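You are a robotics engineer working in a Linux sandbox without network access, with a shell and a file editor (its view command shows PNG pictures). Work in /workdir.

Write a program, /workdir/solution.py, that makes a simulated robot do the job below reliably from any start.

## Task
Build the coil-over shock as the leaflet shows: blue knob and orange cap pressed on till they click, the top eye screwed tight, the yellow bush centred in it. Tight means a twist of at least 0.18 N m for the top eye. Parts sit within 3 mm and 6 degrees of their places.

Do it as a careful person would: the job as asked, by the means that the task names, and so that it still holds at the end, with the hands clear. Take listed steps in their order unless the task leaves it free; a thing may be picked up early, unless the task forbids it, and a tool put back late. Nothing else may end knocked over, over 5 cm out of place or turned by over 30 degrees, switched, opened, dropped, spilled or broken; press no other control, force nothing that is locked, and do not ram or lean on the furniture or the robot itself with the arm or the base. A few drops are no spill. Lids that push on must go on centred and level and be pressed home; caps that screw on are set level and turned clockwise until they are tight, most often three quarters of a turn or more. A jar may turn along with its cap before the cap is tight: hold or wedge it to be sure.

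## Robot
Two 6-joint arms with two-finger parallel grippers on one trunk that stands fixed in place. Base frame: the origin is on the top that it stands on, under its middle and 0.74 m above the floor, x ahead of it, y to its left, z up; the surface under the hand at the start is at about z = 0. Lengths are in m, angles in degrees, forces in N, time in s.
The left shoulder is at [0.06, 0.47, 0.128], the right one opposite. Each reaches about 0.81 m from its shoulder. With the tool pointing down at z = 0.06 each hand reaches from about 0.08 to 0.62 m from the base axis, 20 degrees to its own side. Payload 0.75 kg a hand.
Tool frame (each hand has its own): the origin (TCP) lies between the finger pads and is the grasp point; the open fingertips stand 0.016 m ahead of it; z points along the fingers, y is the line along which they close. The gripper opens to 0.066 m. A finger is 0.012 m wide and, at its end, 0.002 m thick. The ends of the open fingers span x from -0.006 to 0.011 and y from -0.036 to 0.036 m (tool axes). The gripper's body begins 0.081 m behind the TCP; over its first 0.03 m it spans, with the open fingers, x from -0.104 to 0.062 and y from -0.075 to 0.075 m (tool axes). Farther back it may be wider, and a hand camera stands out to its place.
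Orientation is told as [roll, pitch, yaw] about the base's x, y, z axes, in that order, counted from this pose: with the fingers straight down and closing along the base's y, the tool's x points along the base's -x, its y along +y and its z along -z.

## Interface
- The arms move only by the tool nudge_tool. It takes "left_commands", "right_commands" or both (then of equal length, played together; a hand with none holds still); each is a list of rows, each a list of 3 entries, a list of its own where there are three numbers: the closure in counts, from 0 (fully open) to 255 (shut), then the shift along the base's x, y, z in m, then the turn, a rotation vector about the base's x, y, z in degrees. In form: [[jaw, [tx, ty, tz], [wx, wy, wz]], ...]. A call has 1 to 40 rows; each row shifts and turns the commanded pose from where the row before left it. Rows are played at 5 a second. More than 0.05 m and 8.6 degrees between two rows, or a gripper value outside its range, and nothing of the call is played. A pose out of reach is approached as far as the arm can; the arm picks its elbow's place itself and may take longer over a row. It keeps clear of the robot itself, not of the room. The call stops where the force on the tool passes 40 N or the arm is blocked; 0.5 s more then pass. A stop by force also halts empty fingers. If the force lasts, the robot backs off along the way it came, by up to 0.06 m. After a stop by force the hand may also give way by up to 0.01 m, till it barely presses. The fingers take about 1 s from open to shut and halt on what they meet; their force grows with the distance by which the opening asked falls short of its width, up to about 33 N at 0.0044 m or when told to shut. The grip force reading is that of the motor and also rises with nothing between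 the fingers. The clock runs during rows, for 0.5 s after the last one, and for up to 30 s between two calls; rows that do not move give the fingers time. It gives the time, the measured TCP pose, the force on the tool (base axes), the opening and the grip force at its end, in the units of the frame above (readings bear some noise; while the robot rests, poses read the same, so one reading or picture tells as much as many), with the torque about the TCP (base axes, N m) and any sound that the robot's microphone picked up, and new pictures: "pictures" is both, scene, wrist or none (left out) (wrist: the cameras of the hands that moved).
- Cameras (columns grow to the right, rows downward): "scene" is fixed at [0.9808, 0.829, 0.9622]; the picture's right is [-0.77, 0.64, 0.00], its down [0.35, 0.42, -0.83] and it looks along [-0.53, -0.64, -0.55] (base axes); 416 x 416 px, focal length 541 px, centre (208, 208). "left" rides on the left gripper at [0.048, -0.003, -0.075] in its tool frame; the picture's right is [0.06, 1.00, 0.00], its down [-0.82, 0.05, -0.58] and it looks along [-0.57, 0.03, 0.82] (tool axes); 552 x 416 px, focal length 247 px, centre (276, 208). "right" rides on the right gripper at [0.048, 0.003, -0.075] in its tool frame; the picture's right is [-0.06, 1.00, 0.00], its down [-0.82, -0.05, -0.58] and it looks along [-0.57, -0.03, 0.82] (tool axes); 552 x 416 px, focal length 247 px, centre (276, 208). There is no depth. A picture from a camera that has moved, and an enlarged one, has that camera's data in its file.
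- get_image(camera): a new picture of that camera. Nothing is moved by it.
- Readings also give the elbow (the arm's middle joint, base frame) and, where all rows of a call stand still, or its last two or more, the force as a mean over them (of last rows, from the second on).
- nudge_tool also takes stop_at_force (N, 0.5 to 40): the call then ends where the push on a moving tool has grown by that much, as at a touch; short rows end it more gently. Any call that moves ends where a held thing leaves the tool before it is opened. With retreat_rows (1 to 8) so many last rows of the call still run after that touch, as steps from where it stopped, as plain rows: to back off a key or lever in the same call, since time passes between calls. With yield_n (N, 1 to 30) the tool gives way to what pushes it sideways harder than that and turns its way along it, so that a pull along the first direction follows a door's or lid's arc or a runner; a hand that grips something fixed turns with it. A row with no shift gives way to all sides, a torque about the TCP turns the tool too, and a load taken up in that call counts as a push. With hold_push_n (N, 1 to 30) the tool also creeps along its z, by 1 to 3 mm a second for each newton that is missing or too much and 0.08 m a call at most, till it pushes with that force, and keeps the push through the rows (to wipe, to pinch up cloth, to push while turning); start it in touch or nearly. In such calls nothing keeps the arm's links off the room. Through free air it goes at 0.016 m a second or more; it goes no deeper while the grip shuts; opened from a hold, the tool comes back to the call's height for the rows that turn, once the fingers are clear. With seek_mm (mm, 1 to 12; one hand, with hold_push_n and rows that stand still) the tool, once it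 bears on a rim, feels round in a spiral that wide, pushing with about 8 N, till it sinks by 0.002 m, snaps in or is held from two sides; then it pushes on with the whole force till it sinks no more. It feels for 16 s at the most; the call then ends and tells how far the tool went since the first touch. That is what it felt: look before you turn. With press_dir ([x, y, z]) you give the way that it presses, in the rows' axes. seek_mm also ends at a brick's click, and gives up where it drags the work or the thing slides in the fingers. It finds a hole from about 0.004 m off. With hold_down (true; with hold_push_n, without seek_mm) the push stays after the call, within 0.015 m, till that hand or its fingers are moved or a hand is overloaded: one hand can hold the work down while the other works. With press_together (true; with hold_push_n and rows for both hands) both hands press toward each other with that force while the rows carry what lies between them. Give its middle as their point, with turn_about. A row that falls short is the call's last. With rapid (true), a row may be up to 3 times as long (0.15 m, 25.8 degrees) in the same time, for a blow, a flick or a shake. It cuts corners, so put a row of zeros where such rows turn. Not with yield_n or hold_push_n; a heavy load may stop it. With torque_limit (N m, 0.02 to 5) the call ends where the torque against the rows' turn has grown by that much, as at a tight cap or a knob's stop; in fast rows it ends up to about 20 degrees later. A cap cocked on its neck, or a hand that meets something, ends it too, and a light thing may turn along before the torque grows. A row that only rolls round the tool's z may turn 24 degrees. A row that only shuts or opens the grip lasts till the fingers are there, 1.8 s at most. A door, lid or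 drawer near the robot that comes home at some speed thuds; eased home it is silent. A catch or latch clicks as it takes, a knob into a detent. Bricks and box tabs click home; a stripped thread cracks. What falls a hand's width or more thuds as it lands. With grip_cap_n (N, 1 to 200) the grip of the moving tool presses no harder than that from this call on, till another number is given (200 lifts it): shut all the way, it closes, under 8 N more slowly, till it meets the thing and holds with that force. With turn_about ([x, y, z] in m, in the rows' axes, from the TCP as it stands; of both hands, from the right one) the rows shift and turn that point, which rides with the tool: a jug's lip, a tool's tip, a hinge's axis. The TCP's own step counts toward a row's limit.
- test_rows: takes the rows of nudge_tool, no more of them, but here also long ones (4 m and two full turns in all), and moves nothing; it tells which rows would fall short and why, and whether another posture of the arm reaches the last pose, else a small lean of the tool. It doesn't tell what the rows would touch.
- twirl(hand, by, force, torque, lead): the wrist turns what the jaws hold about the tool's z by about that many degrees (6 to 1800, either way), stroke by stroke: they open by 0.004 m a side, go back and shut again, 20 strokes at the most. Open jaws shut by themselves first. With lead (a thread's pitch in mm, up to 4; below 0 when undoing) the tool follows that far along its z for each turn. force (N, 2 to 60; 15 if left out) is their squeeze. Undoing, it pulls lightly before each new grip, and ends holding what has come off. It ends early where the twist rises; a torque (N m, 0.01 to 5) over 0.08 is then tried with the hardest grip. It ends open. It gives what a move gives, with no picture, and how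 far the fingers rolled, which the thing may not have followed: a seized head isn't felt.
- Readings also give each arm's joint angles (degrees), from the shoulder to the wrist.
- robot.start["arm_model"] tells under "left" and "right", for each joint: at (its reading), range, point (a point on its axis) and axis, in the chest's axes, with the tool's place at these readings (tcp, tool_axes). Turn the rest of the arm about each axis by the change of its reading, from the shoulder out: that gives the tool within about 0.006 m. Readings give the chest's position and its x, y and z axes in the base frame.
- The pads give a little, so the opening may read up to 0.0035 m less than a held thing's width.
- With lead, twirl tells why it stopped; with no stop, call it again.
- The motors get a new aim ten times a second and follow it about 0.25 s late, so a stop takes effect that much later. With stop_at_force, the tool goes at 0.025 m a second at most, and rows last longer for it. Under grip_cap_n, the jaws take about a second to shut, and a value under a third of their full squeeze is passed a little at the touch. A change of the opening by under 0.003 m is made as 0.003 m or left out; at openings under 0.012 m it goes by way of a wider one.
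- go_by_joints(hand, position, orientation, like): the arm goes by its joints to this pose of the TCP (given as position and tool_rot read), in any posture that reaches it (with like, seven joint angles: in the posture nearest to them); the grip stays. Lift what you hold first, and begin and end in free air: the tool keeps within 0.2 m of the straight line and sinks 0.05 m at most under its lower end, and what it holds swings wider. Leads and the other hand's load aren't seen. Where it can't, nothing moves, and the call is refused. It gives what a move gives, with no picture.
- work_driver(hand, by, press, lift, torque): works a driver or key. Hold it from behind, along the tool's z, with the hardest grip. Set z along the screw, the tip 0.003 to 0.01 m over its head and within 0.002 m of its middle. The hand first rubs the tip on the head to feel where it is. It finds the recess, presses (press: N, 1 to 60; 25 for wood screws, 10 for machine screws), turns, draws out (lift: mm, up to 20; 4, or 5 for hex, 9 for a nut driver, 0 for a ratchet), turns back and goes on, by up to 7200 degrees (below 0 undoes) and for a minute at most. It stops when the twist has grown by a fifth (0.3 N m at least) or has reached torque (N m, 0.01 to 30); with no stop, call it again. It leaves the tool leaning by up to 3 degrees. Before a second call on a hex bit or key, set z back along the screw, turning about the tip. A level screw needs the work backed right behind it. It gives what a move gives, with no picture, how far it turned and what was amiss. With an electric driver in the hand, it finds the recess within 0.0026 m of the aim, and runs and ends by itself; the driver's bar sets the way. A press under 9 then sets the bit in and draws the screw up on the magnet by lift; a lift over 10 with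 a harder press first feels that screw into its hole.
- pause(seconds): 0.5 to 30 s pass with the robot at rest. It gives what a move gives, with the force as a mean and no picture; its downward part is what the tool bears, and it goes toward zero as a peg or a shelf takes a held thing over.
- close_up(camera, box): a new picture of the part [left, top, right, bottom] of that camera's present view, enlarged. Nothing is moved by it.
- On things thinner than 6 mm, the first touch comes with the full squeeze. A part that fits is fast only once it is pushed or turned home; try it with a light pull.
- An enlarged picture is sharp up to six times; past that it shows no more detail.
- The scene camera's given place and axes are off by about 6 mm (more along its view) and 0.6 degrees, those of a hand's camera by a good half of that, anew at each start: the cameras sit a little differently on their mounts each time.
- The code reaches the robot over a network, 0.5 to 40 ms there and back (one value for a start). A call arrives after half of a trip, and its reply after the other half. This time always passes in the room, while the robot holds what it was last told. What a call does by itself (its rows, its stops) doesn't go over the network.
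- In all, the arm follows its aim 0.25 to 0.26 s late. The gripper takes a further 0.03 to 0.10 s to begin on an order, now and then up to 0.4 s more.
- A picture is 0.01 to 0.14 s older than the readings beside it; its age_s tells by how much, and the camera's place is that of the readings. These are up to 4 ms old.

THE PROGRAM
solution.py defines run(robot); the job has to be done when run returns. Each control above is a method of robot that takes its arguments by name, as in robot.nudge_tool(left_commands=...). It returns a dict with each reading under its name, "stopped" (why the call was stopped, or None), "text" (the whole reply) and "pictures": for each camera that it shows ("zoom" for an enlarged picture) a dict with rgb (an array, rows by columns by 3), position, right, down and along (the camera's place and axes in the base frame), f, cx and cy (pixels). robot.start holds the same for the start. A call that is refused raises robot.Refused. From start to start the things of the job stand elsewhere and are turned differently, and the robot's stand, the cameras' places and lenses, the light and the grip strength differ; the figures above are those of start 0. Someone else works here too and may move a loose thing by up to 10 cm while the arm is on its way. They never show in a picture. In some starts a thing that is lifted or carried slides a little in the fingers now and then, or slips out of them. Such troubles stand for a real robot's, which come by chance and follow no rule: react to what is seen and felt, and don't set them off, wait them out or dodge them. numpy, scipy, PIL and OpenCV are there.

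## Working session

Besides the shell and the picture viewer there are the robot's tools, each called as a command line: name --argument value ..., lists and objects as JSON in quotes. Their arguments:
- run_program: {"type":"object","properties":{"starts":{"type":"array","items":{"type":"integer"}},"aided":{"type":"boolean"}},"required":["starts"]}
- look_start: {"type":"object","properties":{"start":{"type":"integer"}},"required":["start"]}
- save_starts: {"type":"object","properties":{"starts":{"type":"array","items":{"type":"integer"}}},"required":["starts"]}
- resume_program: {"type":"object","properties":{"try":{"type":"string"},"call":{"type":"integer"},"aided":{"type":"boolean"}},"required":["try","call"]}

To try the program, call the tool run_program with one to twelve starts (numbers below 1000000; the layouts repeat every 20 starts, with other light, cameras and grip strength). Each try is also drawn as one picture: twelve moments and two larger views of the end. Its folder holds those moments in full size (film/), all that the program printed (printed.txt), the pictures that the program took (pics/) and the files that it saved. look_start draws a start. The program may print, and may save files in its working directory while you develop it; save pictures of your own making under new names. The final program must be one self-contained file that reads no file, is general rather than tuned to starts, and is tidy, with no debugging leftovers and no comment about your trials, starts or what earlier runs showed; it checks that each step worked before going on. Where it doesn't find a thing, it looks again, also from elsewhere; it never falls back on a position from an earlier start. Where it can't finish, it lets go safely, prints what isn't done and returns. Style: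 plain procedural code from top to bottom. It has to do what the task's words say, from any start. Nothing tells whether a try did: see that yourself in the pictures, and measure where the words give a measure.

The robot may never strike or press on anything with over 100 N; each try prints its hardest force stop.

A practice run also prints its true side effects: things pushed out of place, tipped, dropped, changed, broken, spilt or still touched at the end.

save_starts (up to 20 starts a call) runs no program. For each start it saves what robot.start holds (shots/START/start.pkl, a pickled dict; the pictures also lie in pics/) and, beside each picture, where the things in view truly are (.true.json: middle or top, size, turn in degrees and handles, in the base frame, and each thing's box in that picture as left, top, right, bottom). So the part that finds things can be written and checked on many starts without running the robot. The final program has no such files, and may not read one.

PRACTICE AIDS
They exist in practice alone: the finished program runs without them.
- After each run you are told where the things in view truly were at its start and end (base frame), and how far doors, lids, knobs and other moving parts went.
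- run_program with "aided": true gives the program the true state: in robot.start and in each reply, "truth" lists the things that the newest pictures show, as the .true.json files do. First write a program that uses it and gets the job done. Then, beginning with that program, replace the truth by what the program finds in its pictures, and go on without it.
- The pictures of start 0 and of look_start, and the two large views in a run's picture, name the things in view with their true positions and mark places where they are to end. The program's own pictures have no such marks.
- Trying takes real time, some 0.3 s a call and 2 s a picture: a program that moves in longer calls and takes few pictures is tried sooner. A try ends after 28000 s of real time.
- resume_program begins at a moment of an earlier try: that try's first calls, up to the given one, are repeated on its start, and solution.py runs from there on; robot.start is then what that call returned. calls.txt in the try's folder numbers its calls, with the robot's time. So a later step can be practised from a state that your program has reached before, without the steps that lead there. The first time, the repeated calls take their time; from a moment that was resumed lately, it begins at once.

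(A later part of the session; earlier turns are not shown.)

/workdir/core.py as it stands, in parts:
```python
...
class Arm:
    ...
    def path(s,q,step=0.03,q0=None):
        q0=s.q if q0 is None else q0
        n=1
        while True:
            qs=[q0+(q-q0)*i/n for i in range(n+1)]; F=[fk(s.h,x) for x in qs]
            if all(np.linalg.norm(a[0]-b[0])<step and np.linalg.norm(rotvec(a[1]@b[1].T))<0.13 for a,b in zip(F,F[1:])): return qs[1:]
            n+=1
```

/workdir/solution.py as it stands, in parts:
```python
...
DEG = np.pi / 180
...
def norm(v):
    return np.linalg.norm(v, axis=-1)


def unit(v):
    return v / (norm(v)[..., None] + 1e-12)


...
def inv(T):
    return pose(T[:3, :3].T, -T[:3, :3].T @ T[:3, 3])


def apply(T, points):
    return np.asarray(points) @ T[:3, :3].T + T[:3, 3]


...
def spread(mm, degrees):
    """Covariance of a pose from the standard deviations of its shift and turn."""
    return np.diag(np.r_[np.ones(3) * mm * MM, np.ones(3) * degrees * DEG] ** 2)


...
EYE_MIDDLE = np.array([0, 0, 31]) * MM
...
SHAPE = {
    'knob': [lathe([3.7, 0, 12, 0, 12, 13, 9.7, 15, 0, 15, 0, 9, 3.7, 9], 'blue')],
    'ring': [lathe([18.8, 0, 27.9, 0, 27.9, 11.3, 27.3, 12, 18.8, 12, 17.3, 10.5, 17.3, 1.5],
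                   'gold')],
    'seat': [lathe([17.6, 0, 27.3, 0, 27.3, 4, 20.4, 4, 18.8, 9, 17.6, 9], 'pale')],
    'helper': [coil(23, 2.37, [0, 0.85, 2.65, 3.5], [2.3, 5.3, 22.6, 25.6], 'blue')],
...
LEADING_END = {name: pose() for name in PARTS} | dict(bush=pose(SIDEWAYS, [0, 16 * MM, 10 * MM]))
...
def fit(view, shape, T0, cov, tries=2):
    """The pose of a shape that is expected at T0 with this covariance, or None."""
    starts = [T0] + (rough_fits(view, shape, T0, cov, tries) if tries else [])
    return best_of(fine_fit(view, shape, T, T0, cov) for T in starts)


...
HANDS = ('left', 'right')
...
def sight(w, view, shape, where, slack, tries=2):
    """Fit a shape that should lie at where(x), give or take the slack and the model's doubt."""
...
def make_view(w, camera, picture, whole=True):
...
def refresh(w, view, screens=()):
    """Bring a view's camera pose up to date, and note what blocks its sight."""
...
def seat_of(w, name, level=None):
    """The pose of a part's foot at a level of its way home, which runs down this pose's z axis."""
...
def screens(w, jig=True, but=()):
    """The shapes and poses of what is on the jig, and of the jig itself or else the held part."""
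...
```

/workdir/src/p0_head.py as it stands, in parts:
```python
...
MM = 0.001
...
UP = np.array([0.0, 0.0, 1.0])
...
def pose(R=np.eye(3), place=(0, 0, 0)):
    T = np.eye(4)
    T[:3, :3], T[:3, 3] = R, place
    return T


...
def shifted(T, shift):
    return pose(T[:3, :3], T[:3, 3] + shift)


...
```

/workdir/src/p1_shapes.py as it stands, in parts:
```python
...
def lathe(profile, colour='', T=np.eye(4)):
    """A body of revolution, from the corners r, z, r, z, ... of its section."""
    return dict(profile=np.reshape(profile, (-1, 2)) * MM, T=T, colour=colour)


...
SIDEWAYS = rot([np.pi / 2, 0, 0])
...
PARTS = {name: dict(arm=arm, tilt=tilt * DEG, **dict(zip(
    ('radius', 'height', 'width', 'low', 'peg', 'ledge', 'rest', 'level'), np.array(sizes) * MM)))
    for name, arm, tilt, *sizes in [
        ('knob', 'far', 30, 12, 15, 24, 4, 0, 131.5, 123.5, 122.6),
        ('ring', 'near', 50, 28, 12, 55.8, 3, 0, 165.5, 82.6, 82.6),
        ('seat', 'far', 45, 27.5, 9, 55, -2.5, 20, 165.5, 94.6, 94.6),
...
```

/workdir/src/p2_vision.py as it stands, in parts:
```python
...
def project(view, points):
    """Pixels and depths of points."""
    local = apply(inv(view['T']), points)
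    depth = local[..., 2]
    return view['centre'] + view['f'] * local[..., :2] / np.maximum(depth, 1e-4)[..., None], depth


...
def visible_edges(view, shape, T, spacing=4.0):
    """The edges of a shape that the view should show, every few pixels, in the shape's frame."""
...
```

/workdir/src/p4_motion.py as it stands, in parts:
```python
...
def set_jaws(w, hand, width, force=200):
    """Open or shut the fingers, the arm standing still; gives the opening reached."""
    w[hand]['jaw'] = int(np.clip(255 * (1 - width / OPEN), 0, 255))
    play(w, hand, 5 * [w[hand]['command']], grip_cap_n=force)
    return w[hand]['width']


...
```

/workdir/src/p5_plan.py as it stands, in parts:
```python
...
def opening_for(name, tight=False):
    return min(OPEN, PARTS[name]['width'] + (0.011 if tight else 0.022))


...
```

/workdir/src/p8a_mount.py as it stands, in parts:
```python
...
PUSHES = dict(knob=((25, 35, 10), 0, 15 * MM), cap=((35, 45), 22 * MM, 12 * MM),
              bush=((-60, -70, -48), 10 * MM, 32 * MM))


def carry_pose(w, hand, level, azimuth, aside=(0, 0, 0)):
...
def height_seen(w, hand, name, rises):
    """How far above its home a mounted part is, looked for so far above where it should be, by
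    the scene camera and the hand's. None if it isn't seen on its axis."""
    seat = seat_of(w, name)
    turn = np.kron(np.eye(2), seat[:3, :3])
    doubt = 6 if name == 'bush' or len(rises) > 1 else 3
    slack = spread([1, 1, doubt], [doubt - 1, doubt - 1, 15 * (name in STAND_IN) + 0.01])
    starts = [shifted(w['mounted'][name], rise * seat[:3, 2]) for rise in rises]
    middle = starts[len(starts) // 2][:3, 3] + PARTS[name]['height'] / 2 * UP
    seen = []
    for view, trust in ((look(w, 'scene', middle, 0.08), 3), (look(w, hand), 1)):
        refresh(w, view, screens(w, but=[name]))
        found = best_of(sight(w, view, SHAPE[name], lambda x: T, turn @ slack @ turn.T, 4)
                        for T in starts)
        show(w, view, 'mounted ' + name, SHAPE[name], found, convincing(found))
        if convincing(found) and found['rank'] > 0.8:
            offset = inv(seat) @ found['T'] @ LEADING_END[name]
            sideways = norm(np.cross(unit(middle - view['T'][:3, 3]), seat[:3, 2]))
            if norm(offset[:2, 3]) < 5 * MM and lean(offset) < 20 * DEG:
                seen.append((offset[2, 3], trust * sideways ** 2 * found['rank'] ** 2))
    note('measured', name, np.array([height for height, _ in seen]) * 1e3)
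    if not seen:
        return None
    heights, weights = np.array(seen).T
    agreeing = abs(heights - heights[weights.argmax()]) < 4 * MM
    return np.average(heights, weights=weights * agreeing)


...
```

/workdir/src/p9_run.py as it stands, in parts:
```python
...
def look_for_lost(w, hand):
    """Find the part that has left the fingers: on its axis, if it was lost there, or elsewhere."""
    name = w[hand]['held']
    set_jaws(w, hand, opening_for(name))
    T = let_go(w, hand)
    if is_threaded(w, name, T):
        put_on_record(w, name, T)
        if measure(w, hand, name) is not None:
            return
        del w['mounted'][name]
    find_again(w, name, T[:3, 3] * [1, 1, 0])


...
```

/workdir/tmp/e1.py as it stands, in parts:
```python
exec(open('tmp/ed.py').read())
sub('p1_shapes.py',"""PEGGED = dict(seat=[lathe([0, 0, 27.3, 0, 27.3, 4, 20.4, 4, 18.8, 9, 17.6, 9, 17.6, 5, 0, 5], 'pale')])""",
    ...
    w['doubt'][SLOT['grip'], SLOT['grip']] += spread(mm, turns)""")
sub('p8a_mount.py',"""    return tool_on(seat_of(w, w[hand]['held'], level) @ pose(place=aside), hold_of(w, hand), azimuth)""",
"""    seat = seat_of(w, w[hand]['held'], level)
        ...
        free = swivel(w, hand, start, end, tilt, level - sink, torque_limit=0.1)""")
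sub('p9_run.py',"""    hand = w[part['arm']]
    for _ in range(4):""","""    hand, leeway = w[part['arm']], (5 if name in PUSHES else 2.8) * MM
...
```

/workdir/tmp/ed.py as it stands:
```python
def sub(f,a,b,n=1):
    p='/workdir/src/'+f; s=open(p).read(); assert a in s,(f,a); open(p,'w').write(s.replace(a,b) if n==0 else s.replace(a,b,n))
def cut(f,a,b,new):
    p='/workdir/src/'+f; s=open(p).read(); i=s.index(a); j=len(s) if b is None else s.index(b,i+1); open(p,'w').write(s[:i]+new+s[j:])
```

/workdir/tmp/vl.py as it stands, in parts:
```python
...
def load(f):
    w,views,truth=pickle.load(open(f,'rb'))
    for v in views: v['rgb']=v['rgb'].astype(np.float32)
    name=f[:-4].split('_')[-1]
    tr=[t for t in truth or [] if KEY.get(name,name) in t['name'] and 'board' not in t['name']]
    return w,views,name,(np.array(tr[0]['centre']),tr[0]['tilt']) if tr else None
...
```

View /workdir/tmp/v.png

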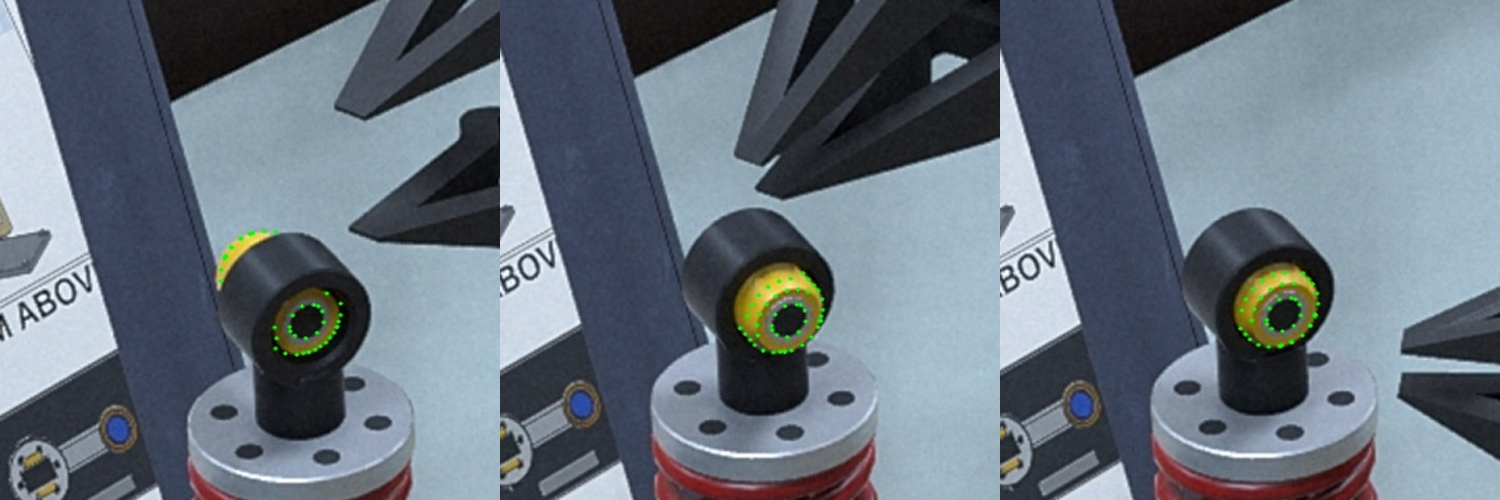

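```bash
cd /workdir && cat > tmp/t32.py <<'EOF'
import sys,glob,json,pickle,os
sys.path.insert(0,'/workdir')
import solution
from solution import *
solution.note=lambda *a:None; solution.show=lambda *a:None
TR={'043_start80':(0,0),'043_start82':(1,1),'043_start83':(0,0),'043_start84':(0,-1),'043_start85':(0,0),'043_start86':(-2,0),'043_start87':(0,1),'043_start88':(0,0),'043_start89':(0,-1),'046_start94':(-2,0)}
for r,t in TR.items():
    d='runs/'+r
    w,_=pickle.load(open(sorted(glob.glob(d+'/state_onbush_*.pkl'))[-1],'rb'))
    z=sorted(glob.glob(d+'/pics/*_zoom.png'),key=lambda f:int(os.path.basename(f).split('_')[0]))[-1]
    pic=json.load(open(z[:-3]+'json')); pic['rgb']=cv2.imread(z)[...,::-1]
    for h in HANDS: w[h]['q']=np.array([0,-20,92,0,108,0])*DEG
    view=make_view(w,'scene',pic,whole=False)
    w['mounted']['bush']=seat_of(w,'bush')@inv(LEADING_END['bush'])
    seat=seat_of(w,'bush'); ax=seat[:3,2]; turn=np.kron(np.eye(2),seat[:3,:3])
    E=w['mounted']['eye']; B=w['mounted']['bush']
    refresh(w,view,screens(w,but=['bush']))
    f=sight(w,view,SHAPE['bush'],lambda x:B,turn@spread([1,1,6],[5,5,0.01])@turn.T,4)
    a=(inv(seat)@f['T']@LEADING_END['bush'])[:3,3]*1e3
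    refresh(w,view,screens(w,but=['eye'])+screens(w,jig=False,but=w['mounted']))
    e=fit(view,SHAPE['eye'],E,spread(1.5,[0.3,0.3,2]),3)
    C=e['T']@inv(E); sh=(apply(C,E[:3,3]+EYE_MIDDLE)-E[:3,3]-EYE_MIDDLE)*1e3
    w2=dict(w,mounted=dict(w['mounted'],eye=e['T']))
    refresh(w2,view,screens(w2,but=['bush']))
    t2=np.kron(np.eye(2),(C@seat)[:3,:3])
    out=[]
    for sl,sa in ((0.2,1),(0.5,2),(1,5)):
        g=fit(view,SHAPE['bush'],C@B,t2@spread([sl,sl,6],[sa,sa,0.01])@t2.T,4)
        out.append((inv(C@seat)@g['T']@LEADING_END['bush'])[2,3]*1e3)
    print(r,'truth %.1f'%(np.r_[t,0]@ax),'old',a,'eye shift',sh,'rk%.2f'%e['rank'],'new',np.array(out),'lvl %.1f'%(E[2,3]*1e3),'side %.2f'%norm(np.cross(unit(B[:3,3]-view['T'][:3,3]),ax)))
EOF
python3 tmp/t32.py
```

```text
043_start80 truth 0.0 old [ 0.12 -0.36  1.32] eye shift [-0.22 -0.3   0.21] rk0.93 new [1.76 1.78 1.9 ] lvl 244.5 side 0.71
043_start82 truth -1.4 old [-0.24 -0.42 -1.31] eye shift [ 0.18 -0.22 -0.64] rk1.33 new [-1.21 -1.2  -1.21] lvl 244.6 side 0.99
043_start83 truth 0.0 old [-0.38  0.5   2.18] eye shift [-0.65 -0.52 -0.91] rk0.49 new [1.36 0.65 0.33] lvl 243.4 side 0.68
043_start84 truth -1.0 old [-0.08  0.4   0.05] eye shift [-0.25  0.07  0.21] rk0.51 new [0.12 0.18 0.16] lvl 245.0 side 0.78
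043_start85 truth 0.0 old [0.37 0.19 0.62] eye shift [ 0.3   0.   -0.25] rk0.75 new [0.52 0.52 0.46] lvl 244.8 side 0.76
043_start86 truth -2.0 old [ 0.58  0.05 -1.21] eye shift [-0.49 -0.56 -1.07] rk1.26 new [-1.53 -1.51 -1.47] lvl 244.9 side 0.88
043_start87 truth -0.9 old [-0.33 -0.32  0.73] eye shift [ 0.79  0.92 -0.51] rk1.18 new [0.75 0.79 0.82] lvl 244.3 side 0.54
043_start88 truth 0.0 old [-0.71 -0.49 -0.19] eye shift [ 0.44 -0.37 -0.63] rk1.27 new [0.06 0.04 0.01] lvl 244.4 side 0.94
043_start89 truth -1.0 old [-0.44 -0.22 -1.17] eye shift [-0.08  0.01 -0.58] rk1.36 new [-1.1  -1.1  -0.81] lvl 244.4 side 0.99
046_start94 truth 1.9 old [ 0.4   0.12 -0.12] eye shift [-0.31  0.12 -0.07] rk1.29 new [ 0.08 -0.   -0.16] lvl 243.7 side 0.62
```

```bash
cd /workdir && sed -i "s/^    print(r,'truth.*/    tc=unit(view['T'][:3,3]-B[:3,3])@ax; print(r,'cos %.2f'%tc,'err toward camera old %.1f new %.1f'%((a[2]-np.r_[t,0]@ax)*np.sign(tc),(out[0]-np.r_[t,0]@ax)*np.sign(tc)))/" tmp/t32.py && python3 tmp/t32.py; grep -n -i "bush" src/p1_shapes.py; python3 - <<'EOF'
import json,glob
f=sorted(glob.glob('/workdir/shots/0/**/*.true.json',recursive=True))[0]
d=json.load(open(f)); 
for t in (d if isinstance(d,list) else d.get('things',d)):
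    if 'bush' in str(t) or 'eye' in str(t): print(t)
EOF
```

```text
043_start80 cos 0.71 err toward camera old 1.3 new 1.8
043_start82 cos -0.14 err toward camera old -0.1 new -0.2
043_start83 cos 0.73 err toward camera old 2.2 new 1.4
043_start84 cos 0.63 err toward camera old 1.0 new 1.1
043_start85 cos 0.65 err toward camera old 0.6 new 0.5
043_start86 cos 0.47 err toward camera old 0.8 new 0.5
043_start87 cos 0.84 err toward camera old 1.7 new 1.7
043_start88 cos -0.35 err toward camera old 0.2 new -0.1
043_start89 cos -0.11 err toward camera old 0.2 new 0.1
046_start94 cos -0.78 err toward camera old 2.0 new 1.8
71:    'bush': [lathe([4.5, -16, 8.4, -16, 10, -13.5, 10, 13.5, 8.4, 16, 4.5, 16], 'gold',
83:            'bush': ([tube(0, 13, 17, 'gold')], np.arange(0, 180, 30) * DEG)}
86:REVERSIBLE = ('ring', 'helper', 'coupler', 'packer', 'spring', 'bush')
107:        ('bush', 'far', 25, 19, 20, 20, 6.5, 14, 8.5, -16, -16)]}
111:            eye=np.array([50, 45, 22]) * MM, bush=np.array([50, -35, 22]) * MM)
114:# The bush goes on end first: this end stands for its foot.
115:LEADING_END = {name: pose() for name in PARTS} | dict(bush=pose(SIDEWAYS, [0, 16 * MM, 10 * MM]))
155:    if name not in (*DISCS, 'bush'):
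{'name': 'eye bush', 'centre': [0.084, 0.261, 0.032], 'size': [0.02, 0.032, 0.02], 'yaw': 87.0, 'tilt': 6, 'foot_top_z': [0.021, 0.043]}
{'name': 'top eye', 'centre': [0.004, 0.265, 0.046], 'size': [0.032, 0.022, 0.047], 'yaw': 87.0, 'tilt': 0, 'foot_top_z': [0.022, 0.069]}
```

```bash
cd /workdir && sed -n 60,75p src/p1_shapes.py; sed -n 100,120p src/p1_shapes.py; cat > tmp/t33.py <<'EOF'
exec(open('tmp/t32.py').read().split("for r,t in")[0])
ims=[]
for r in ('043_start82','043_start89','043_start87','046_start94'):
    d='runs/'+r
    w,_=pickle.load(open(sorted(glob.glob(d+'/state_onbush_*.pkl'))[-1],'rb'))
    z=sorted(glob.glob(d+'/pics/*_zoom.png'),key=lambda f:int(os.path.basename(f).split('_')[0]))[-1]
    pic=json.load(open(z[:-3]+'json')); pic['rgb']=cv2.imread(z)[...,::-1]
    for h in HANDS: w[h]['q']=np.array([0,-20,92,0,108,0])*DEG
    view=make_view(w,'scene',pic,whole=False)
    w['mounted']['bush']=seat_of(w,'bush')@inv(LEADING_END['bush'])
    seat=seat_of(w,'bush'); turn=np.kron(np.eye(2),seat[:3,:3]); B=w['mounted']['bush']
    refresh(w,view,screens(w,but=['bush']))
    f=sight(w,view,SHAPE['bush'],lambda x:B,turn@spread([1,1,6],[5,5,0.01])@turn.T,4)
    c=project(view,apply(B,[0,0,0.01]))[0].round().astype(int); S=3.2; R=62
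    im=cv2.resize(pic['rgb'][c[1]-R:c[1]+R,c[0]-R:c[0]+R].copy(),None,fx=S,fy=S,interpolation=cv2.INTER_CUBIC); im2=im.copy()
    for sh,T,col in ((SHAPE['bush'],f['T'],(0,0,255)),(SHAPE['eye'],w['mounted']['eye'],(0,255,0))):
        E=visible_edges(view if col[2] else dict(view,screens=[]),sh,T,2.5); uv=project(view,apply(T,E['points']))[0]-c+R
        for p in uv: cv2.circle(im2,tuple(np.round(((p+.5)*S-.5)*16).astype(int).tolist()),14,col,-1,cv2.LINE_AA,4)
    ims.append(np.vstack([im,im2]))
cv2.imwrite('tmp/v.png',np.hstack(ims)[...,::-1])
EOF
python3 tmp/t33.py
```

```text
    'coupler': [lathe([17.7, 0, 18.8, 0, 20.4, 5, 27.5, 5.5, 27.5, 12.5, 20.4, 13, 18.8, 18,
                       17.7, 18], 'dark')],
    'cap': [lathe([14.3, 0, 16.9, 0, 16.9, 11.4, 16.3, 12, 7.2, 12, 6.4, 11.3, 6.4, 8, 14.3, 8],
                  'orange')],
    'packer': [lathe([6.4, 0, 15.5, 0, 15.5, 4.4, 15, 5, 7.2, 5, 6.4, 4.2], 'green')],
    'cone': [lathe([6.3, 0, 15.3, 0, 15.3, 14.4, 12.3, 15.4, 9.9, 30, 6.3, 30], 'gold')],
    'spring': [coil(24, 3, [0, 0.85, 6.15, 7], [3, 7, 95, 99], 'red')],
    'perch': [lathe([6.3, 0, 18.8, 0, 20.4, 5, 27.5, 5.5, 27.5, 12.3, 26.8, 13, 7.2, 13, 6.3, 12],
                    'pale')],
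    'eye': [lathe([10.6, -10, 16, -10, 16, 10, 10.6, 10], 'dark', pose(SIDEWAYS, EYE_MIDDLE)),
            lathe([0, 0, 11, 0, 11, 16.5, 0, 16.5], 'dark')],
    'bush': [lathe([4.5, -16, 8.4, -16, 10, -13.5, 10, 13.5, 8.4, 16, 4.5, 16], 'gold',
                   pose(SIDEWAYS, [0, 0, 10 * MM]))],
}

# A peg fills the foot of the seat's bore.
        ('coupler', 'far', 45, 27.5, 18, 55, 5.5, 0, 165.5, 121.6, 121.6),
        ('cap', 'far', 35, 17, 12, 34, 3, 0, 252.3, 166, 165.4),
        ('packer', 'far', 35, 15.5, 5, 31, -2, 9, 258.3, 177.4, 177.4),
        ('cone', 'near', 35, 15.5, 30, 31, 4, 0, 258.3, 182.4, 182.4),
        ('spring', 'near', 30, 27.5, 102, 55, 78, 0, 180, 134.6, 134.6),
        ('perch', 'near', 25, 27.5, 13, 55, 5.5, 0, 258.3, 231.6, 231.6),
        ('eye', 'far', 35, 17, 47, 32, 26, 9, 258.3, 249.2, 244.6),
        ('bush', 'far', 25, 19, 20, 20, 6.5, 14, 8.5, -16, -16)]}

# Where the pegs stand on their board, and the board's half sizes.
PEGS = dict(seat=np.array([-50, 30, 22]) * MM, packer=np.array([-50, -46, 22]) * MM,
            eye=np.array([50, 45, 22]) * MM, bush=np.array([50, -35, 22]) * MM)
BOARD = np.array([100, 75, 12]) * MM

# The bush goes on end first: this end stands for its foot.
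LEADING_END = {name: pose() for name in PARTS} | dict(bush=pose(SIDEWAYS, [0, 16 * MM, 10 * MM]))

FINGERTIP = np.array([[-1, 0, 15.5], [11, 0, 15.5]]) * MM
FINGER_LINES = np.array([[[10.3, 0, 14.5], [-0.3, 0, 14.8]], [[-0.7, 0, 13.5], [-7.3, 0, -24]],
                         [[10.3, 0, 13], [16.5, 11.8, -16.3]], [[9.4, 0, -21.5], [13.8, 0, -37.8]]])
FINGER_SOLIDS = [
```

View /workdir/tmp/v.png

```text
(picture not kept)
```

```bash
cd /workdir; for f in runs/03[79]_* runs/043_*; do grep "eye at" $f/log.txt | tail -1 | awk '{printf "%.1f ", $5}'; done; echo; cat > tmp/t34.py <<'EOF'
exec(open('tmp/t32.py').read().split("for r,t in")[0])
old=SHAPE['bush']
ring=[lathe([4.5,-16,6.2,-16,8.4,-16,10,-13.5,10,13.5,8.4,16,6.2,16,4.5,16],'gold',pose(SIDEWAYS,[0,0,10*MM]))]
res=[]
for r,t in TR.items():
    d='runs/'+r
    w,_=pickle.load(open(sorted(glob.glob(d+'/state_onbush_*.pkl'))[-1],'rb'))
    z=sorted(glob.glob(d+'/pics/*_zoom.png'),key=lambda f:int(os.path.basename(f).split('_')[0]))[-1]
    pic=json.load(open(z[:-3]+'json')); pic['rgb']=cv2.imread(z)[...,::-1]
    for h in HANDS: w[h]['q']=np.array([0,-20,92,0,108,0])*DEG
    view=make_view(w,'scene',pic,whole=False); out=[]
    for sh in (old,ring):
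      for lv in (244.6,244.0,243.5):
        PARTS['eye']['level']=lv*MM
        w['mounted']['bush']=seat_of(w,'bush')@inv(LEADING_END['bush'])
        seat=seat_of(w,'bush'); ax=seat[:3,2]; turn=np.kron(np.eye(2),seat[:3,:3]); B=w['mounted']['bush']
        refresh(w,view,screens(w,but=['bush']))
        f=sight(w,view,sh,lambda x:B,turn@spread([1,1,6],[5,5,0.01])@turn.T,4)
        a=(inv(seat)@f['T']@LEADING_END['bush'])[:3,3]*1e3
        tc=unit(view['T'][:3,3]-B[:3,3])@ax
        out.append((a[2]-np.r_[t,0]@ax)*np.sign(tc))
    print(r,'%.2f'%tc,np.array(out)); res.append(out)
print(np.mean(res,0),np.sqrt(np.mean(np.square(res),0)))
EOF
python3 tmp/t34.py
```

```text
244.6 244.6 244.4 244.8 244.8 244.3 244.6 244.7 244.5 244.6 244.5 244.4 244.5 244.5 244.7 243.7 244.6 244.5 244.5 244.7 244.5 244.6 243.4 245.0 244.8 244.9 244.3 244.4 244.4 
043_start80 0.71 [1.32 0.79 0.29 1.27 0.71 0.25]
043_start82 -0.14 [-0.1  -0.17 -0.24 -0.8  -0.87 -0.93]
043_start83 0.73 [ 2.15  1.47  1.    1.01  0.42 -0.06]
043_start84 0.63 [1.05 0.5  0.31 1.05 0.34 0.12]
043_start85 0.65 [ 0.63  0.14 -0.27  0.57  0.04 -0.36]
043_start86 0.47 [0.78 0.49 0.23 0.75 0.46 0.21]
043_start87 0.84 [1.65 0.93 0.32 1.65 0.91 0.3 ]
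043_start88 -0.35 [ 0.19  0.03 -0.12  0.19  0.02 -0.13]
043_start89 -0.11 [-0.11  0.13  0.07 -0.18 -0.21 -0.3 ]
046_start94 -0.78 [1.93 1.36 0.81 2.04 1.38 0.83]
[ 0.95  0.57  0.24  0.75  0.32 -0.01] [1.22 0.78 0.46 1.1  0.67 0.45]
```

```bash
cd /workdir && grep -n "^SIDEWAYS\|^EYE_MIDDLE\|EYE_MIDDLE" src/*.py; python3 - <<'EOF'
import glob,re,numpy as np,sys
sys.path.insert(0,'/workdir')
from solution import SIDEWAYS
print(SIDEWAYS)
A=[];W=0;N=0
for d in sorted(glob.glob('runs/03[79]_*')+glob.glob('runs/043_*')):
    t=open(d+'/log.txt').read()
    if 'STEP heldbush' not in t: continue
    t=t[t.rindex('STEP heldbush'):]; t=t[:t.index('STEP onbush')] if 'STEP onbush' in t else t
    o=re.findall(r'observed \[([^\]]*)\]',t)
    if o: A.append([float(x) for x in o[-1].split()]); N+=1; W+='WIGGLE' in t
A=np.array(A); print(N,W,A.mean(0),A.std(0)); print(A[:,1])
EOF
```

```text
src/p1_shapes.py:39:SIDEWAYS = rot([np.pi / 2, 0, 0])
src/p1_shapes.py:40:EYE_MIDDLE = np.array([0, 0, 31]) * MM
src/p1_shapes.py:69:    'eye': [lathe([10.6, -10, 16, -10, 16, 10, 10.6, 10], 'dark', pose(SIDEWAYS, EYE_MIDDLE)),
src/p5_plan.py:336:                     place_of(w, 'eye') + EYE_MIDDLE)
[[ 1.  0.  0.]
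 [ 0.  0. -1.]
 [ 0.  1.  0.]]
29 9 [ 0.08 -0.05  3.99] [0.35 0.67 0.79]
[-0.24 -0.16 -0.72 -0.03  1.21  0.2  -0.09  0.65 -0.11 -0.34  0.22 -0.95  0.25  0.07  0.49 -1.1  -0.62  0.14 -0.    0.61  0.7  -0.57 -0.86 -2.    0.9   0.9   0.24 -0.31  0.05]
```

```bash
cd /workdir && python3 - <<'EOF'
exec(open('tmp/ed.py').read())
sub('p8a_mount.py','''              bush=((-60, -70, -48), 10 * MM, 32 * MM))
''','''              bush=((-60, -70, -48), 10 * MM, 32 * MM))
BUSH_PLAY = 0.9 * MM  # by which the bush lies below the middle of the eye
''')
sub('p8a_mount.py','''    starts = [shifted(w['mounted'][name], rise * seat[:3, 2]) for rise in rises]
''','''    lying = shifted(w['mounted'][name], -BUSH_PLAY * (name == 'bush') * UP)
    starts = [shifted(lying, rise * seat[:3, 2]) for rise in rises]
''')
EOF
python3 build.py; ls resume.txt mode.txt
```

```text
2378 lines; long: ls: cannot access 'resume.txt': No such file or directory
ls: cannot access 'mode.txt': No such file or directory
```

```bash
cd /workdir && python3 - <<'EOF'
exec(open('tmp/ed.py').read())
sub('p9_run.py','''    name = w[hand]['held']
    set_jaws(w, hand, opening_for(name))
''','''    name = w[hand]['held']
    print('The', name, 'has slipped out of the fingers; looking for it.')
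    set_jaws(w, hand, opening_for(name))
''')
EOF
python3 build.py
```

```text
2379 lines; long: 
```

run_program --starts '[114,116,134,106]'

```text
start 114: the program ran to its end; ended at 989 s after 757 calls; force stops 0; side effects: none; picture: runs/052_start114/film.png
truly, at the start (base frame, m): preload ring middle [0.319, -0.246, 0.006], turned 81.0 degrees; thrust seat middle [0.018, 0.132, 0.027], turned 97.0 degrees; helper spring middle [0.17, -0.237, 0.014], turned 95.0 degrees; spring coupler middle [0.24, 0.246, 0.009], turned 111.0 degrees; travel packer middle [0.093, 0.141, 0.025], turned 97.0 degrees; bump cone middle [0.181, -0.41, 0.015], turned 109.0 degrees; main spring middle [0.023, -0.204, 0.051], turned 66.0 degrees; top perch middle [0.14, -0.328, 0.007], turned 57.0 degrees; eye bush middle [0.07, 0.239, 0.032], turned 97.0 degrees; body cap middle [0.28, 0.097, 0.006], turned 66.0 degrees; top eye middle [-0.01, 0.229, 0.046], turned 97.0 degrees; adjuster knob middle [0.229, -0.203, 0.008], turned 113.0 degrees
truly, at the end (base frame, m): preload ring middle [0.13, -0.09, 0.088], turned 131.0 degrees; thrust seat middle [0.13, -0.09, 0.098], turned -165.0 degrees; helper spring middle [0.13, -0.09, 0.112], turned -32.0 degrees; spring coupler middle [0.13, -0.09, 0.13], turned -136.0 degrees; travel packer middle [0.13, -0.09, 0.18], turned 90.0 degrees; bump cone middle [0.13, -0.09, 0.197], turned 165.0 degrees; main spring middle [0.13, -0.089, 0.185], turned 50.0 degrees; top perch middle [0.13, -0.09, 0.237], turned -144.0 degrees; eye bush middle [0.131, -0.09, 0.274], turned -93.0 degrees; body cap middle [0.13, -0.09, 0.171], turned 39.0 degrees; top eye middle [0.13, -0.09, 0.267], turned 87.0 degrees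; adjuster knob middle [0.13, -0.005, 0.13], turned 113.0 degrees
The shock is built.

start 116: the program ran to its end; ended at 882 s after 645 calls; force stops 0; side effects: none; picture: runs/052_start116/film.png
truly, at the start (base frame, m): preload ring middle [0.204, -0.348, 0.006], turned 83.0 degrees; thrust seat middle [0.016, 0.187, 0.027], turned 98.0 degrees; helper spring middle [0.224, -0.179, 0.014], turned 95.0 degrees; spring coupler middle [0.313, 0.197, 0.009], turned 101.0 degrees; travel packer middle [0.091, 0.198, 0.025], turned 98.0 degrees; bump cone middle [0.088, -0.344, 0.015], turned 97.0 degrees; main spring middle [0.061, -0.242, 0.051], turned 104.0 degrees; top perch middle [0.163, -0.267, 0.007], turned 79.0 degrees; eye bush middle [0.067, 0.295, 0.032], turned 98.0 degrees; body cap middle [0.307, 0.107, 0.006], turned 77.0 degrees; top eye middle [-0.013, 0.284, 0.046], turned 98.0 degrees; adjuster knob middle [0.309, -0.174, 0.008], turned 68.0 degrees
truly, at the end (base frame, m): preload ring middle [0.13, -0.09, 0.088], turned 16.0 degrees; thrust seat middle [0.13, -0.09, 0.098], turned -126.0 degrees; helper spring middle [0.13, -0.089, 0.112], turned -9.0 degrees; spring coupler middle [0.13, -0.09, 0.13], turned 62.0 degrees; travel packer middle [0.13, -0.09, 0.18], turned 101.0 degrees; bump cone middle [0.13, -0.09, 0.197], turned 102.0 degrees; main spring middle [0.13, -0.09, 0.185], turned 99.0 degrees; top perch middle [0.13, -0.09, 0.237], turned -122.0 degrees; eye bush middle [0.13, -0.091, 0.274], turned 178.0 degrees; body cap middle [0.13, -0.09, 0.171], turned 49.0 degrees; top eye middle [0.13, -0.09, 0.267], turned 178.0 degrees; adjuster knob middle [0.13, -0.005, 0.13], turned 49.0 degrees
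The shock is built.

start 134: the program ran to its end; ended at 883 s after 649 calls; force stops 0; side effects: none; picture: runs/052_start134/film.png
truly, at the start (base frame, m): preload ring middle [0.319, -0.246, 0.006], turned 81.0 degrees; thrust seat middle [0.018, 0.132, 0.027], turned 97.0 degrees; helper spring middle [0.17, -0.237, 0.014], turned 95.0 degrees; spring coupler middle [0.24, 0.246, 0.009], turned 111.0 degrees; travel packer middle [0.093, 0.141, 0.025], turned 97.0 degrees; bump cone middle [0.181, -0.41, 0.015], turned 109.0 degrees; main spring middle [0.023, -0.204, 0.051], turned 66.0 degrees; top perch middle [0.14, -0.328, 0.007], turned 57.0 degrees; eye bush middle [0.07, 0.239, 0.032], turned 97.0 degrees; body cap middle [0.28, 0.097, 0.006], turned 66.0 degrees; adjuster knob middle [0.229, -0.203, 0.008], turned 113.0 degrees; spring board middle [0.041, 0.185, 0.014], turned 97.0 degrees
truly, at the end (base frame, m): preload ring middle [0.13, -0.09, 0.088], turned 128.0 degrees; thrust seat middle [0.13, -0.09, 0.098], turned -175.0 degrees; helper spring middle [0.131, -0.089, 0.112], turned -27.0 degrees; spring coupler middle [0.13, -0.09, 0.13], turned -141.0 degrees; travel packer middle [0.13, -0.09, 0.18], turned 96.0 degrees; bump cone middle [0.13, -0.09, 0.197], turned 165.0 degrees; main spring middle [0.13, -0.09, 0.185], turned 53.0 degrees; top perch middle [0.13, -0.09, 0.237], turned -46.0 degrees; eye bush middle [0.13, -0.09, 0.274], turned -121.0 degrees; body cap middle [0.13, -0.09, 0.171], turned 39.0 degrees; top eye middle [0.13, -0.09, 0.267], turned 74.0 degrees; adjuster knob middle [0.13, -0.005, 0.13], turned 132.0 degrees
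The shock is built.

start 106: the program ran to its end; ended at 877 s after 627 calls; force stops 0; side effects: none; picture: runs/052_start106/film.png
truly, at the start (base frame, m): preload ring middle [0.288, -0.312, 0.006], turned 60.0 degrees; thrust seat middle [0.049, 0.158, 0.027], turned 114.0 degrees; helper spring middle [0.056, -0.193, 0.014], turned 50.0 degrees; spring coupler middle [0.276, 0.256, 0.009], turned 67.0 degrees; travel packer middle [0.119, 0.188, 0.025], turned 114.0 degrees; bump cone middle [0.22, -0.41, 0.015], turned 60.0 degrees; main spring middle [0.027, -0.287, 0.051], turned 79.0 degrees; top perch middle [0.142, -0.223, 0.007], turned 104.0 degrees; eye bush middle [0.068, 0.275, 0.032], turned 114.0 degrees; body cap middle [0.25, 0.173, 0.006], turned 96.0 degrees; top eye middle [-0.005, 0.243, 0.046], turned 114.0 degrees; adjuster knob middle [0.262, -0.186, 0.008], turned 123.0 degrees
truly, at the end (base frame, m): preload ring middle [0.13, -0.09, 0.088], turned -120.0 degrees; thrust seat middle [0.13, -0.09, 0.098], turned 16.0 degrees; helper spring middle [0.13, -0.089, 0.112], turned 175.0 degrees; spring coupler middle [0.13, -0.09, 0.13], turned 175.0 degrees; travel packer middle [0.13, -0.09, 0.18], turned 106.0 degrees; bump cone middle [0.13, -0.09, 0.197], turned -130.0 degrees; main spring middle [0.13, -0.09, 0.185], turned 173.0 degrees; top perch middle [0.13, -0.09, 0.237], turned 105.0 degrees; eye bush middle [0.13, -0.09, 0.274], turned 73.0 degrees; body cap middle [0.13, -0.09, 0.171], turned 69.0 degrees; top eye middle [0.13, -0.09, 0.267], turned 73.0 degrees; adjuster knob middle [0.13, -0.005, 0.13], turned 108.0 degrees
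The shock is built.
```

```bash
cd /workdir && for s in 114 116 134 106; do echo == $s; cat runs/052_start$s/printed.txt; grep -n "measured bush\|FAILED\|NO WAY\|REFUSED\|stopped\|thud\|set down\|twist" runs/052_start$s/log.txt | cut -c1-170 | tail -14; done
```

```text
== 114
The shock is built.
815: 873.6 c659 twist 8 -17.696 [1.1 2.7 7.6] [-0.17 -0.11  0.23] 0.0192
816: 874.5 c660 twist 9 -15.9968 [0.8 2.7 5.7] [-0.11  0.09  0.24] 0.0192
817: 875.4 c661 twist 10 -14.8959 [ 1.7  6.2 10.7] [-0.29  0.13  0.27] 0.0192
818: 876.3 c662 twist 11 -13.3959 [1.6 2.6 6.2] [-0.11  0.06  0.27] 0.0192
819: 877.2 c663 twist 12 -11.7941 [1.8 1.7 5.3] [-0.12  0.04  0.33] 0.0192
820: 878.1 c664 twist 13 -10.597 [2.  4.4 7.7] [-0.19 -0.03  0.28] 0.0192
821: 879.1 c665 twist 14 -8.8972 [1.8 5.1 5.2] [-0.15  0.12  0.32] 0.0192
822: 880.0 c666 twist 15 -7.7982 [1.7 3.4 5.2] [0.02 0.17 0.36] 0.0192
823: 880.9 c667 twist 16 -6.2981 [3.2 3.8 7.1] [-0.08 -0.1   0.4 ] 0.0192
824: 881.8 c668 twist 17 -4.9926 [2.2 3.2 6.9] [-0.06 -0.12  0.43] 0.0192
825: 882.7 c669 twist 18 -3.7008 [1.1 3.6 6.5] [-0.01 -0.13  0.46] 0.0192
881: 938.0 c717 measured bush [14.23]
893: 959.8 c735 measured bush [-2.04  0.81]
907: 983.6 c753 measured bush [-0.55 -0.15]
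== 116
The shock is built.
745: 810.9 c578 twist 2 71.1049 [1.  1.5 3.1] [0.18 0.04 0.18] 0.0193
746: 811.9 c579 twist 3 72.697 [2.4 5.6 7.2] [-0.11  0.    0.19] 0.0193
747: 812.8 c580 twist 4 74.2037 [1.9 6.6 7.7] [-0.1  -0.04  0.16] 0.0193
748: 813.8 c581 twist 5 75.508 [2.6 2.4 5.2] [-0.06 -0.05  0.24] 0.0193
749: 814.7 c582 twist 6 76.9979 [0.8 2.9 7.4] [-0.13  0.    0.26] 0.0193
750: 815.6 c583 twist 7 78.3969 [0.3 2.5 7.1] [-0.12 -0.02  0.3 ] 0.0193
751: 816.6 c584 twist 8 79.6971 [0.7 3.  5.5] [-0.07  0.01  0.25] 0.0193
752: 817.5 c585 twist 9 81.2011 [ 1.1 -1.8  2.1] [ 0.05 -0.05  0.29] 0.0193
753: 818.5 c586 twist 10 82.3092 [1.8 2.7 7.9] [-0.09 -0.01  0.33] 0.0193
754: 819.4 c587 twist 11 83.8094 [1.5 3.  6.4] [-0.16  0.02  0.35] 0.0193
755: 820.3 c588 twist 12 85.4013 [ 1.1 -3.5  1. ] [ 0.14 -0.03  0.43] 0.0193
756: 821.3 c589 twist 13 86.7056 [ 0.8 -3.8  1.5] [ 0.12 -0.04  0.44] 0.0193
814: 865.8 c632 measured bush [10.91 11.29]
825: 878.1 c642 measured bush [-0.61  0.02]
== 134
The shock is built.
725: 796.1 c575 twist 3 -6.3935 [-0.7  1.7  1.2] [-0.27 -0.01  0.23] 0.0194
726: 797.1 c576 twist 4 -4.9935 [-0.6  1.5  0.7] [-0.27  0.    0.19] 0.0194
727: 798.0 c577 twist 5 -3.4018 [-0.1  1.1  1.6] [-0.27  0.    0.25] 0.0194
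728: 798.9 c578 twist 6 -2.1954 [-1.   1.4  1.5] [-0.23  0.    0.27] 0.0194
729: 799.8 c579 twist 7 -0.2914 [ 0.1 -1.6 -0.1] [-0.18  0.05  0.3 ] 0.0197
730: 800.8 c580 twist 8 0.8984 [-0.1  1.9  2.1] [-0.24  0.02  0.29] 0.0197
731: 801.7 c581 twist 9 2.3043 [-1.4 -7.6 -4.5] [0.25 0.05 0.32] 0.0197
732: 802.6 c582 twist 10 3.7012 [ 0.9 -5.1  0. ] [0.19 0.15 0.37] 0.0197
733: 803.6 c583 twist 11 5.3075 [ 1.5 -1.   0.8] [-0.03  0.24  0.41] 0.0197
734: 804.5 c584 twist 12 6.7108 [-0.7 -8.4 -4.7] [ 0.34 -0.02  0.34] 0.0197
735: 805.4 c585 twist 13 8.2018 [ 0.1 -7.7 -4.2] [0.35 0.12 0.42] 0.0197
758: 834.7 c607 REFUSED it found no way there; nothing moved [-80.6  -17.26 135.15  43.99   3.33 -56.37]
797: 863.2 c632 measured bush [11.97 12.7 ]
809: 876.7 c644 measured bush [0.25 0.76]
== 106
The shock is built.
703: 801.7 c564 twist 2 -4.7972 [ 2.7 14.   7.8] [-0.16  0.14  0.21] 0.0195
704: 802.7 c565 twist 3 -3.2991 [ 0.3 -3.  -3.1] [ 0.34 -0.12  0.2 ] 0.0195
705: 803.6 c566 twist 4 -1.9994 [ 0.2 -2.4 -1.9] [ 0.36 -0.07  0.24] 0.0195
706: 804.6 c567 twist 5 -0.5914 [-0.1 -1.4 -2.3] [ 0.31 -0.08  0.25] 0.0195
707: 805.5 c568 twist 6 0.9083 [ 1.7  2.4 -0.1] [ 0.21 -0.04  0.27] 0.0195
708: 806.5 c569 twist 7 2.4003 [0.5 2.6 0.2] [ 0.22 -0.01  0.3 ] 0.0195
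709: 807.4 c570 twist 8 3.799 [1.1 1.8 0. ] [ 0.22 -0.01  0.27] 0.0196
710: 808.4 c571 twist 9 5.1073 [-0.1 -2.8 -2.8] [0.35 0.01 0.28] 0.0196
711: 809.3 c572 twist 10 6.799 [1.7 5.  0. ] [ 0.18 -0.01  0.35] 0.0196
712: 810.2 c573 twist 11 7.807 [ 1.   5.4 -0.4] [0.07 0.01 0.36] 0.0196
713: 811.2 c574 twist 12 9.2059 [1.6 5.6 0.1] [0.12 0.   0.42] 0.0196
714: 812.1 c575 twist 13 10.6057 [ 1.1  1.  -0.4] [0.13 0.05 0.41] 0.0196
775: 860.4 c614 measured bush [12.3  12.81]
786: 872.2 c624 measured bush [-0.16 -2.07]
```

View /workdir/runs/052_start134/film.png

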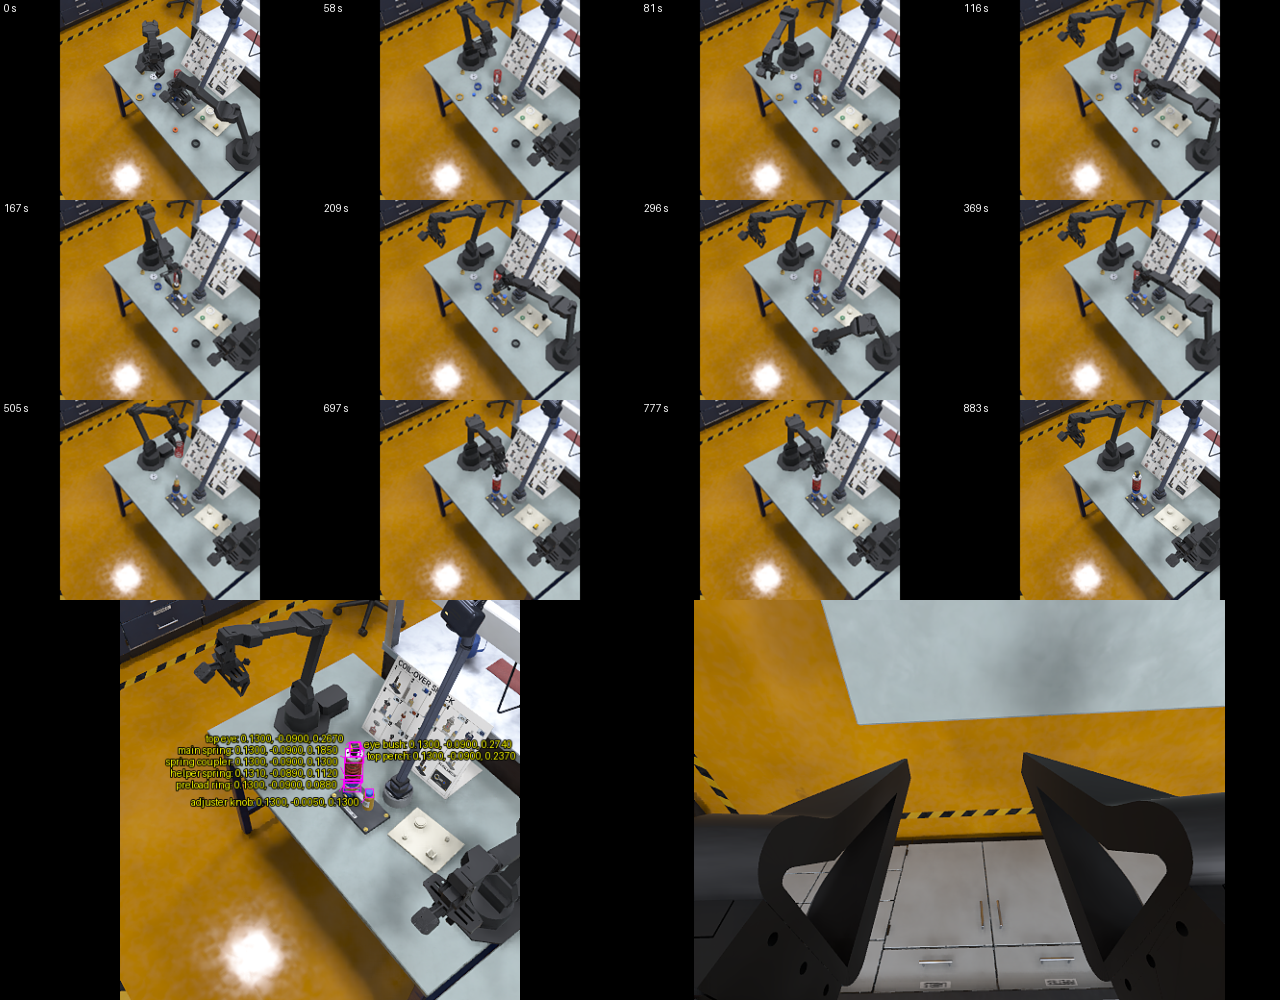

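```bash
cd /workdir && rm -f resume.txt mode.txt && python3 build.py final && cp solution.py old/final_053.py && rm -rf old/src_053 && cp -r src old/src_053 && grep -n "note\|show(\|open(\|pickle\|import " solution.py
```

```text
2288 lines; long: []
unused: set()
11:import cv2
12:import numpy as np
13:from scipy.sparse.csgraph import dijkstra
14:from scipy.spatial import ConvexHull
15:from scipy.spatial.transform import Rotation
919:    """Bring a view's camera pose up to date, and note what blocks its sight."""
1498:def may_show(view, name, T):
1514:    views = sorted((view for view in views if may_show(view, name, poses[0])),
1602:    fits = [sight_loose(w, view, name, [T], 2, 0) for view in views if may_show(view, name, T)]
1647:    """Look closely at what seems to be a part, and note how it lies. False if it is none."""
```

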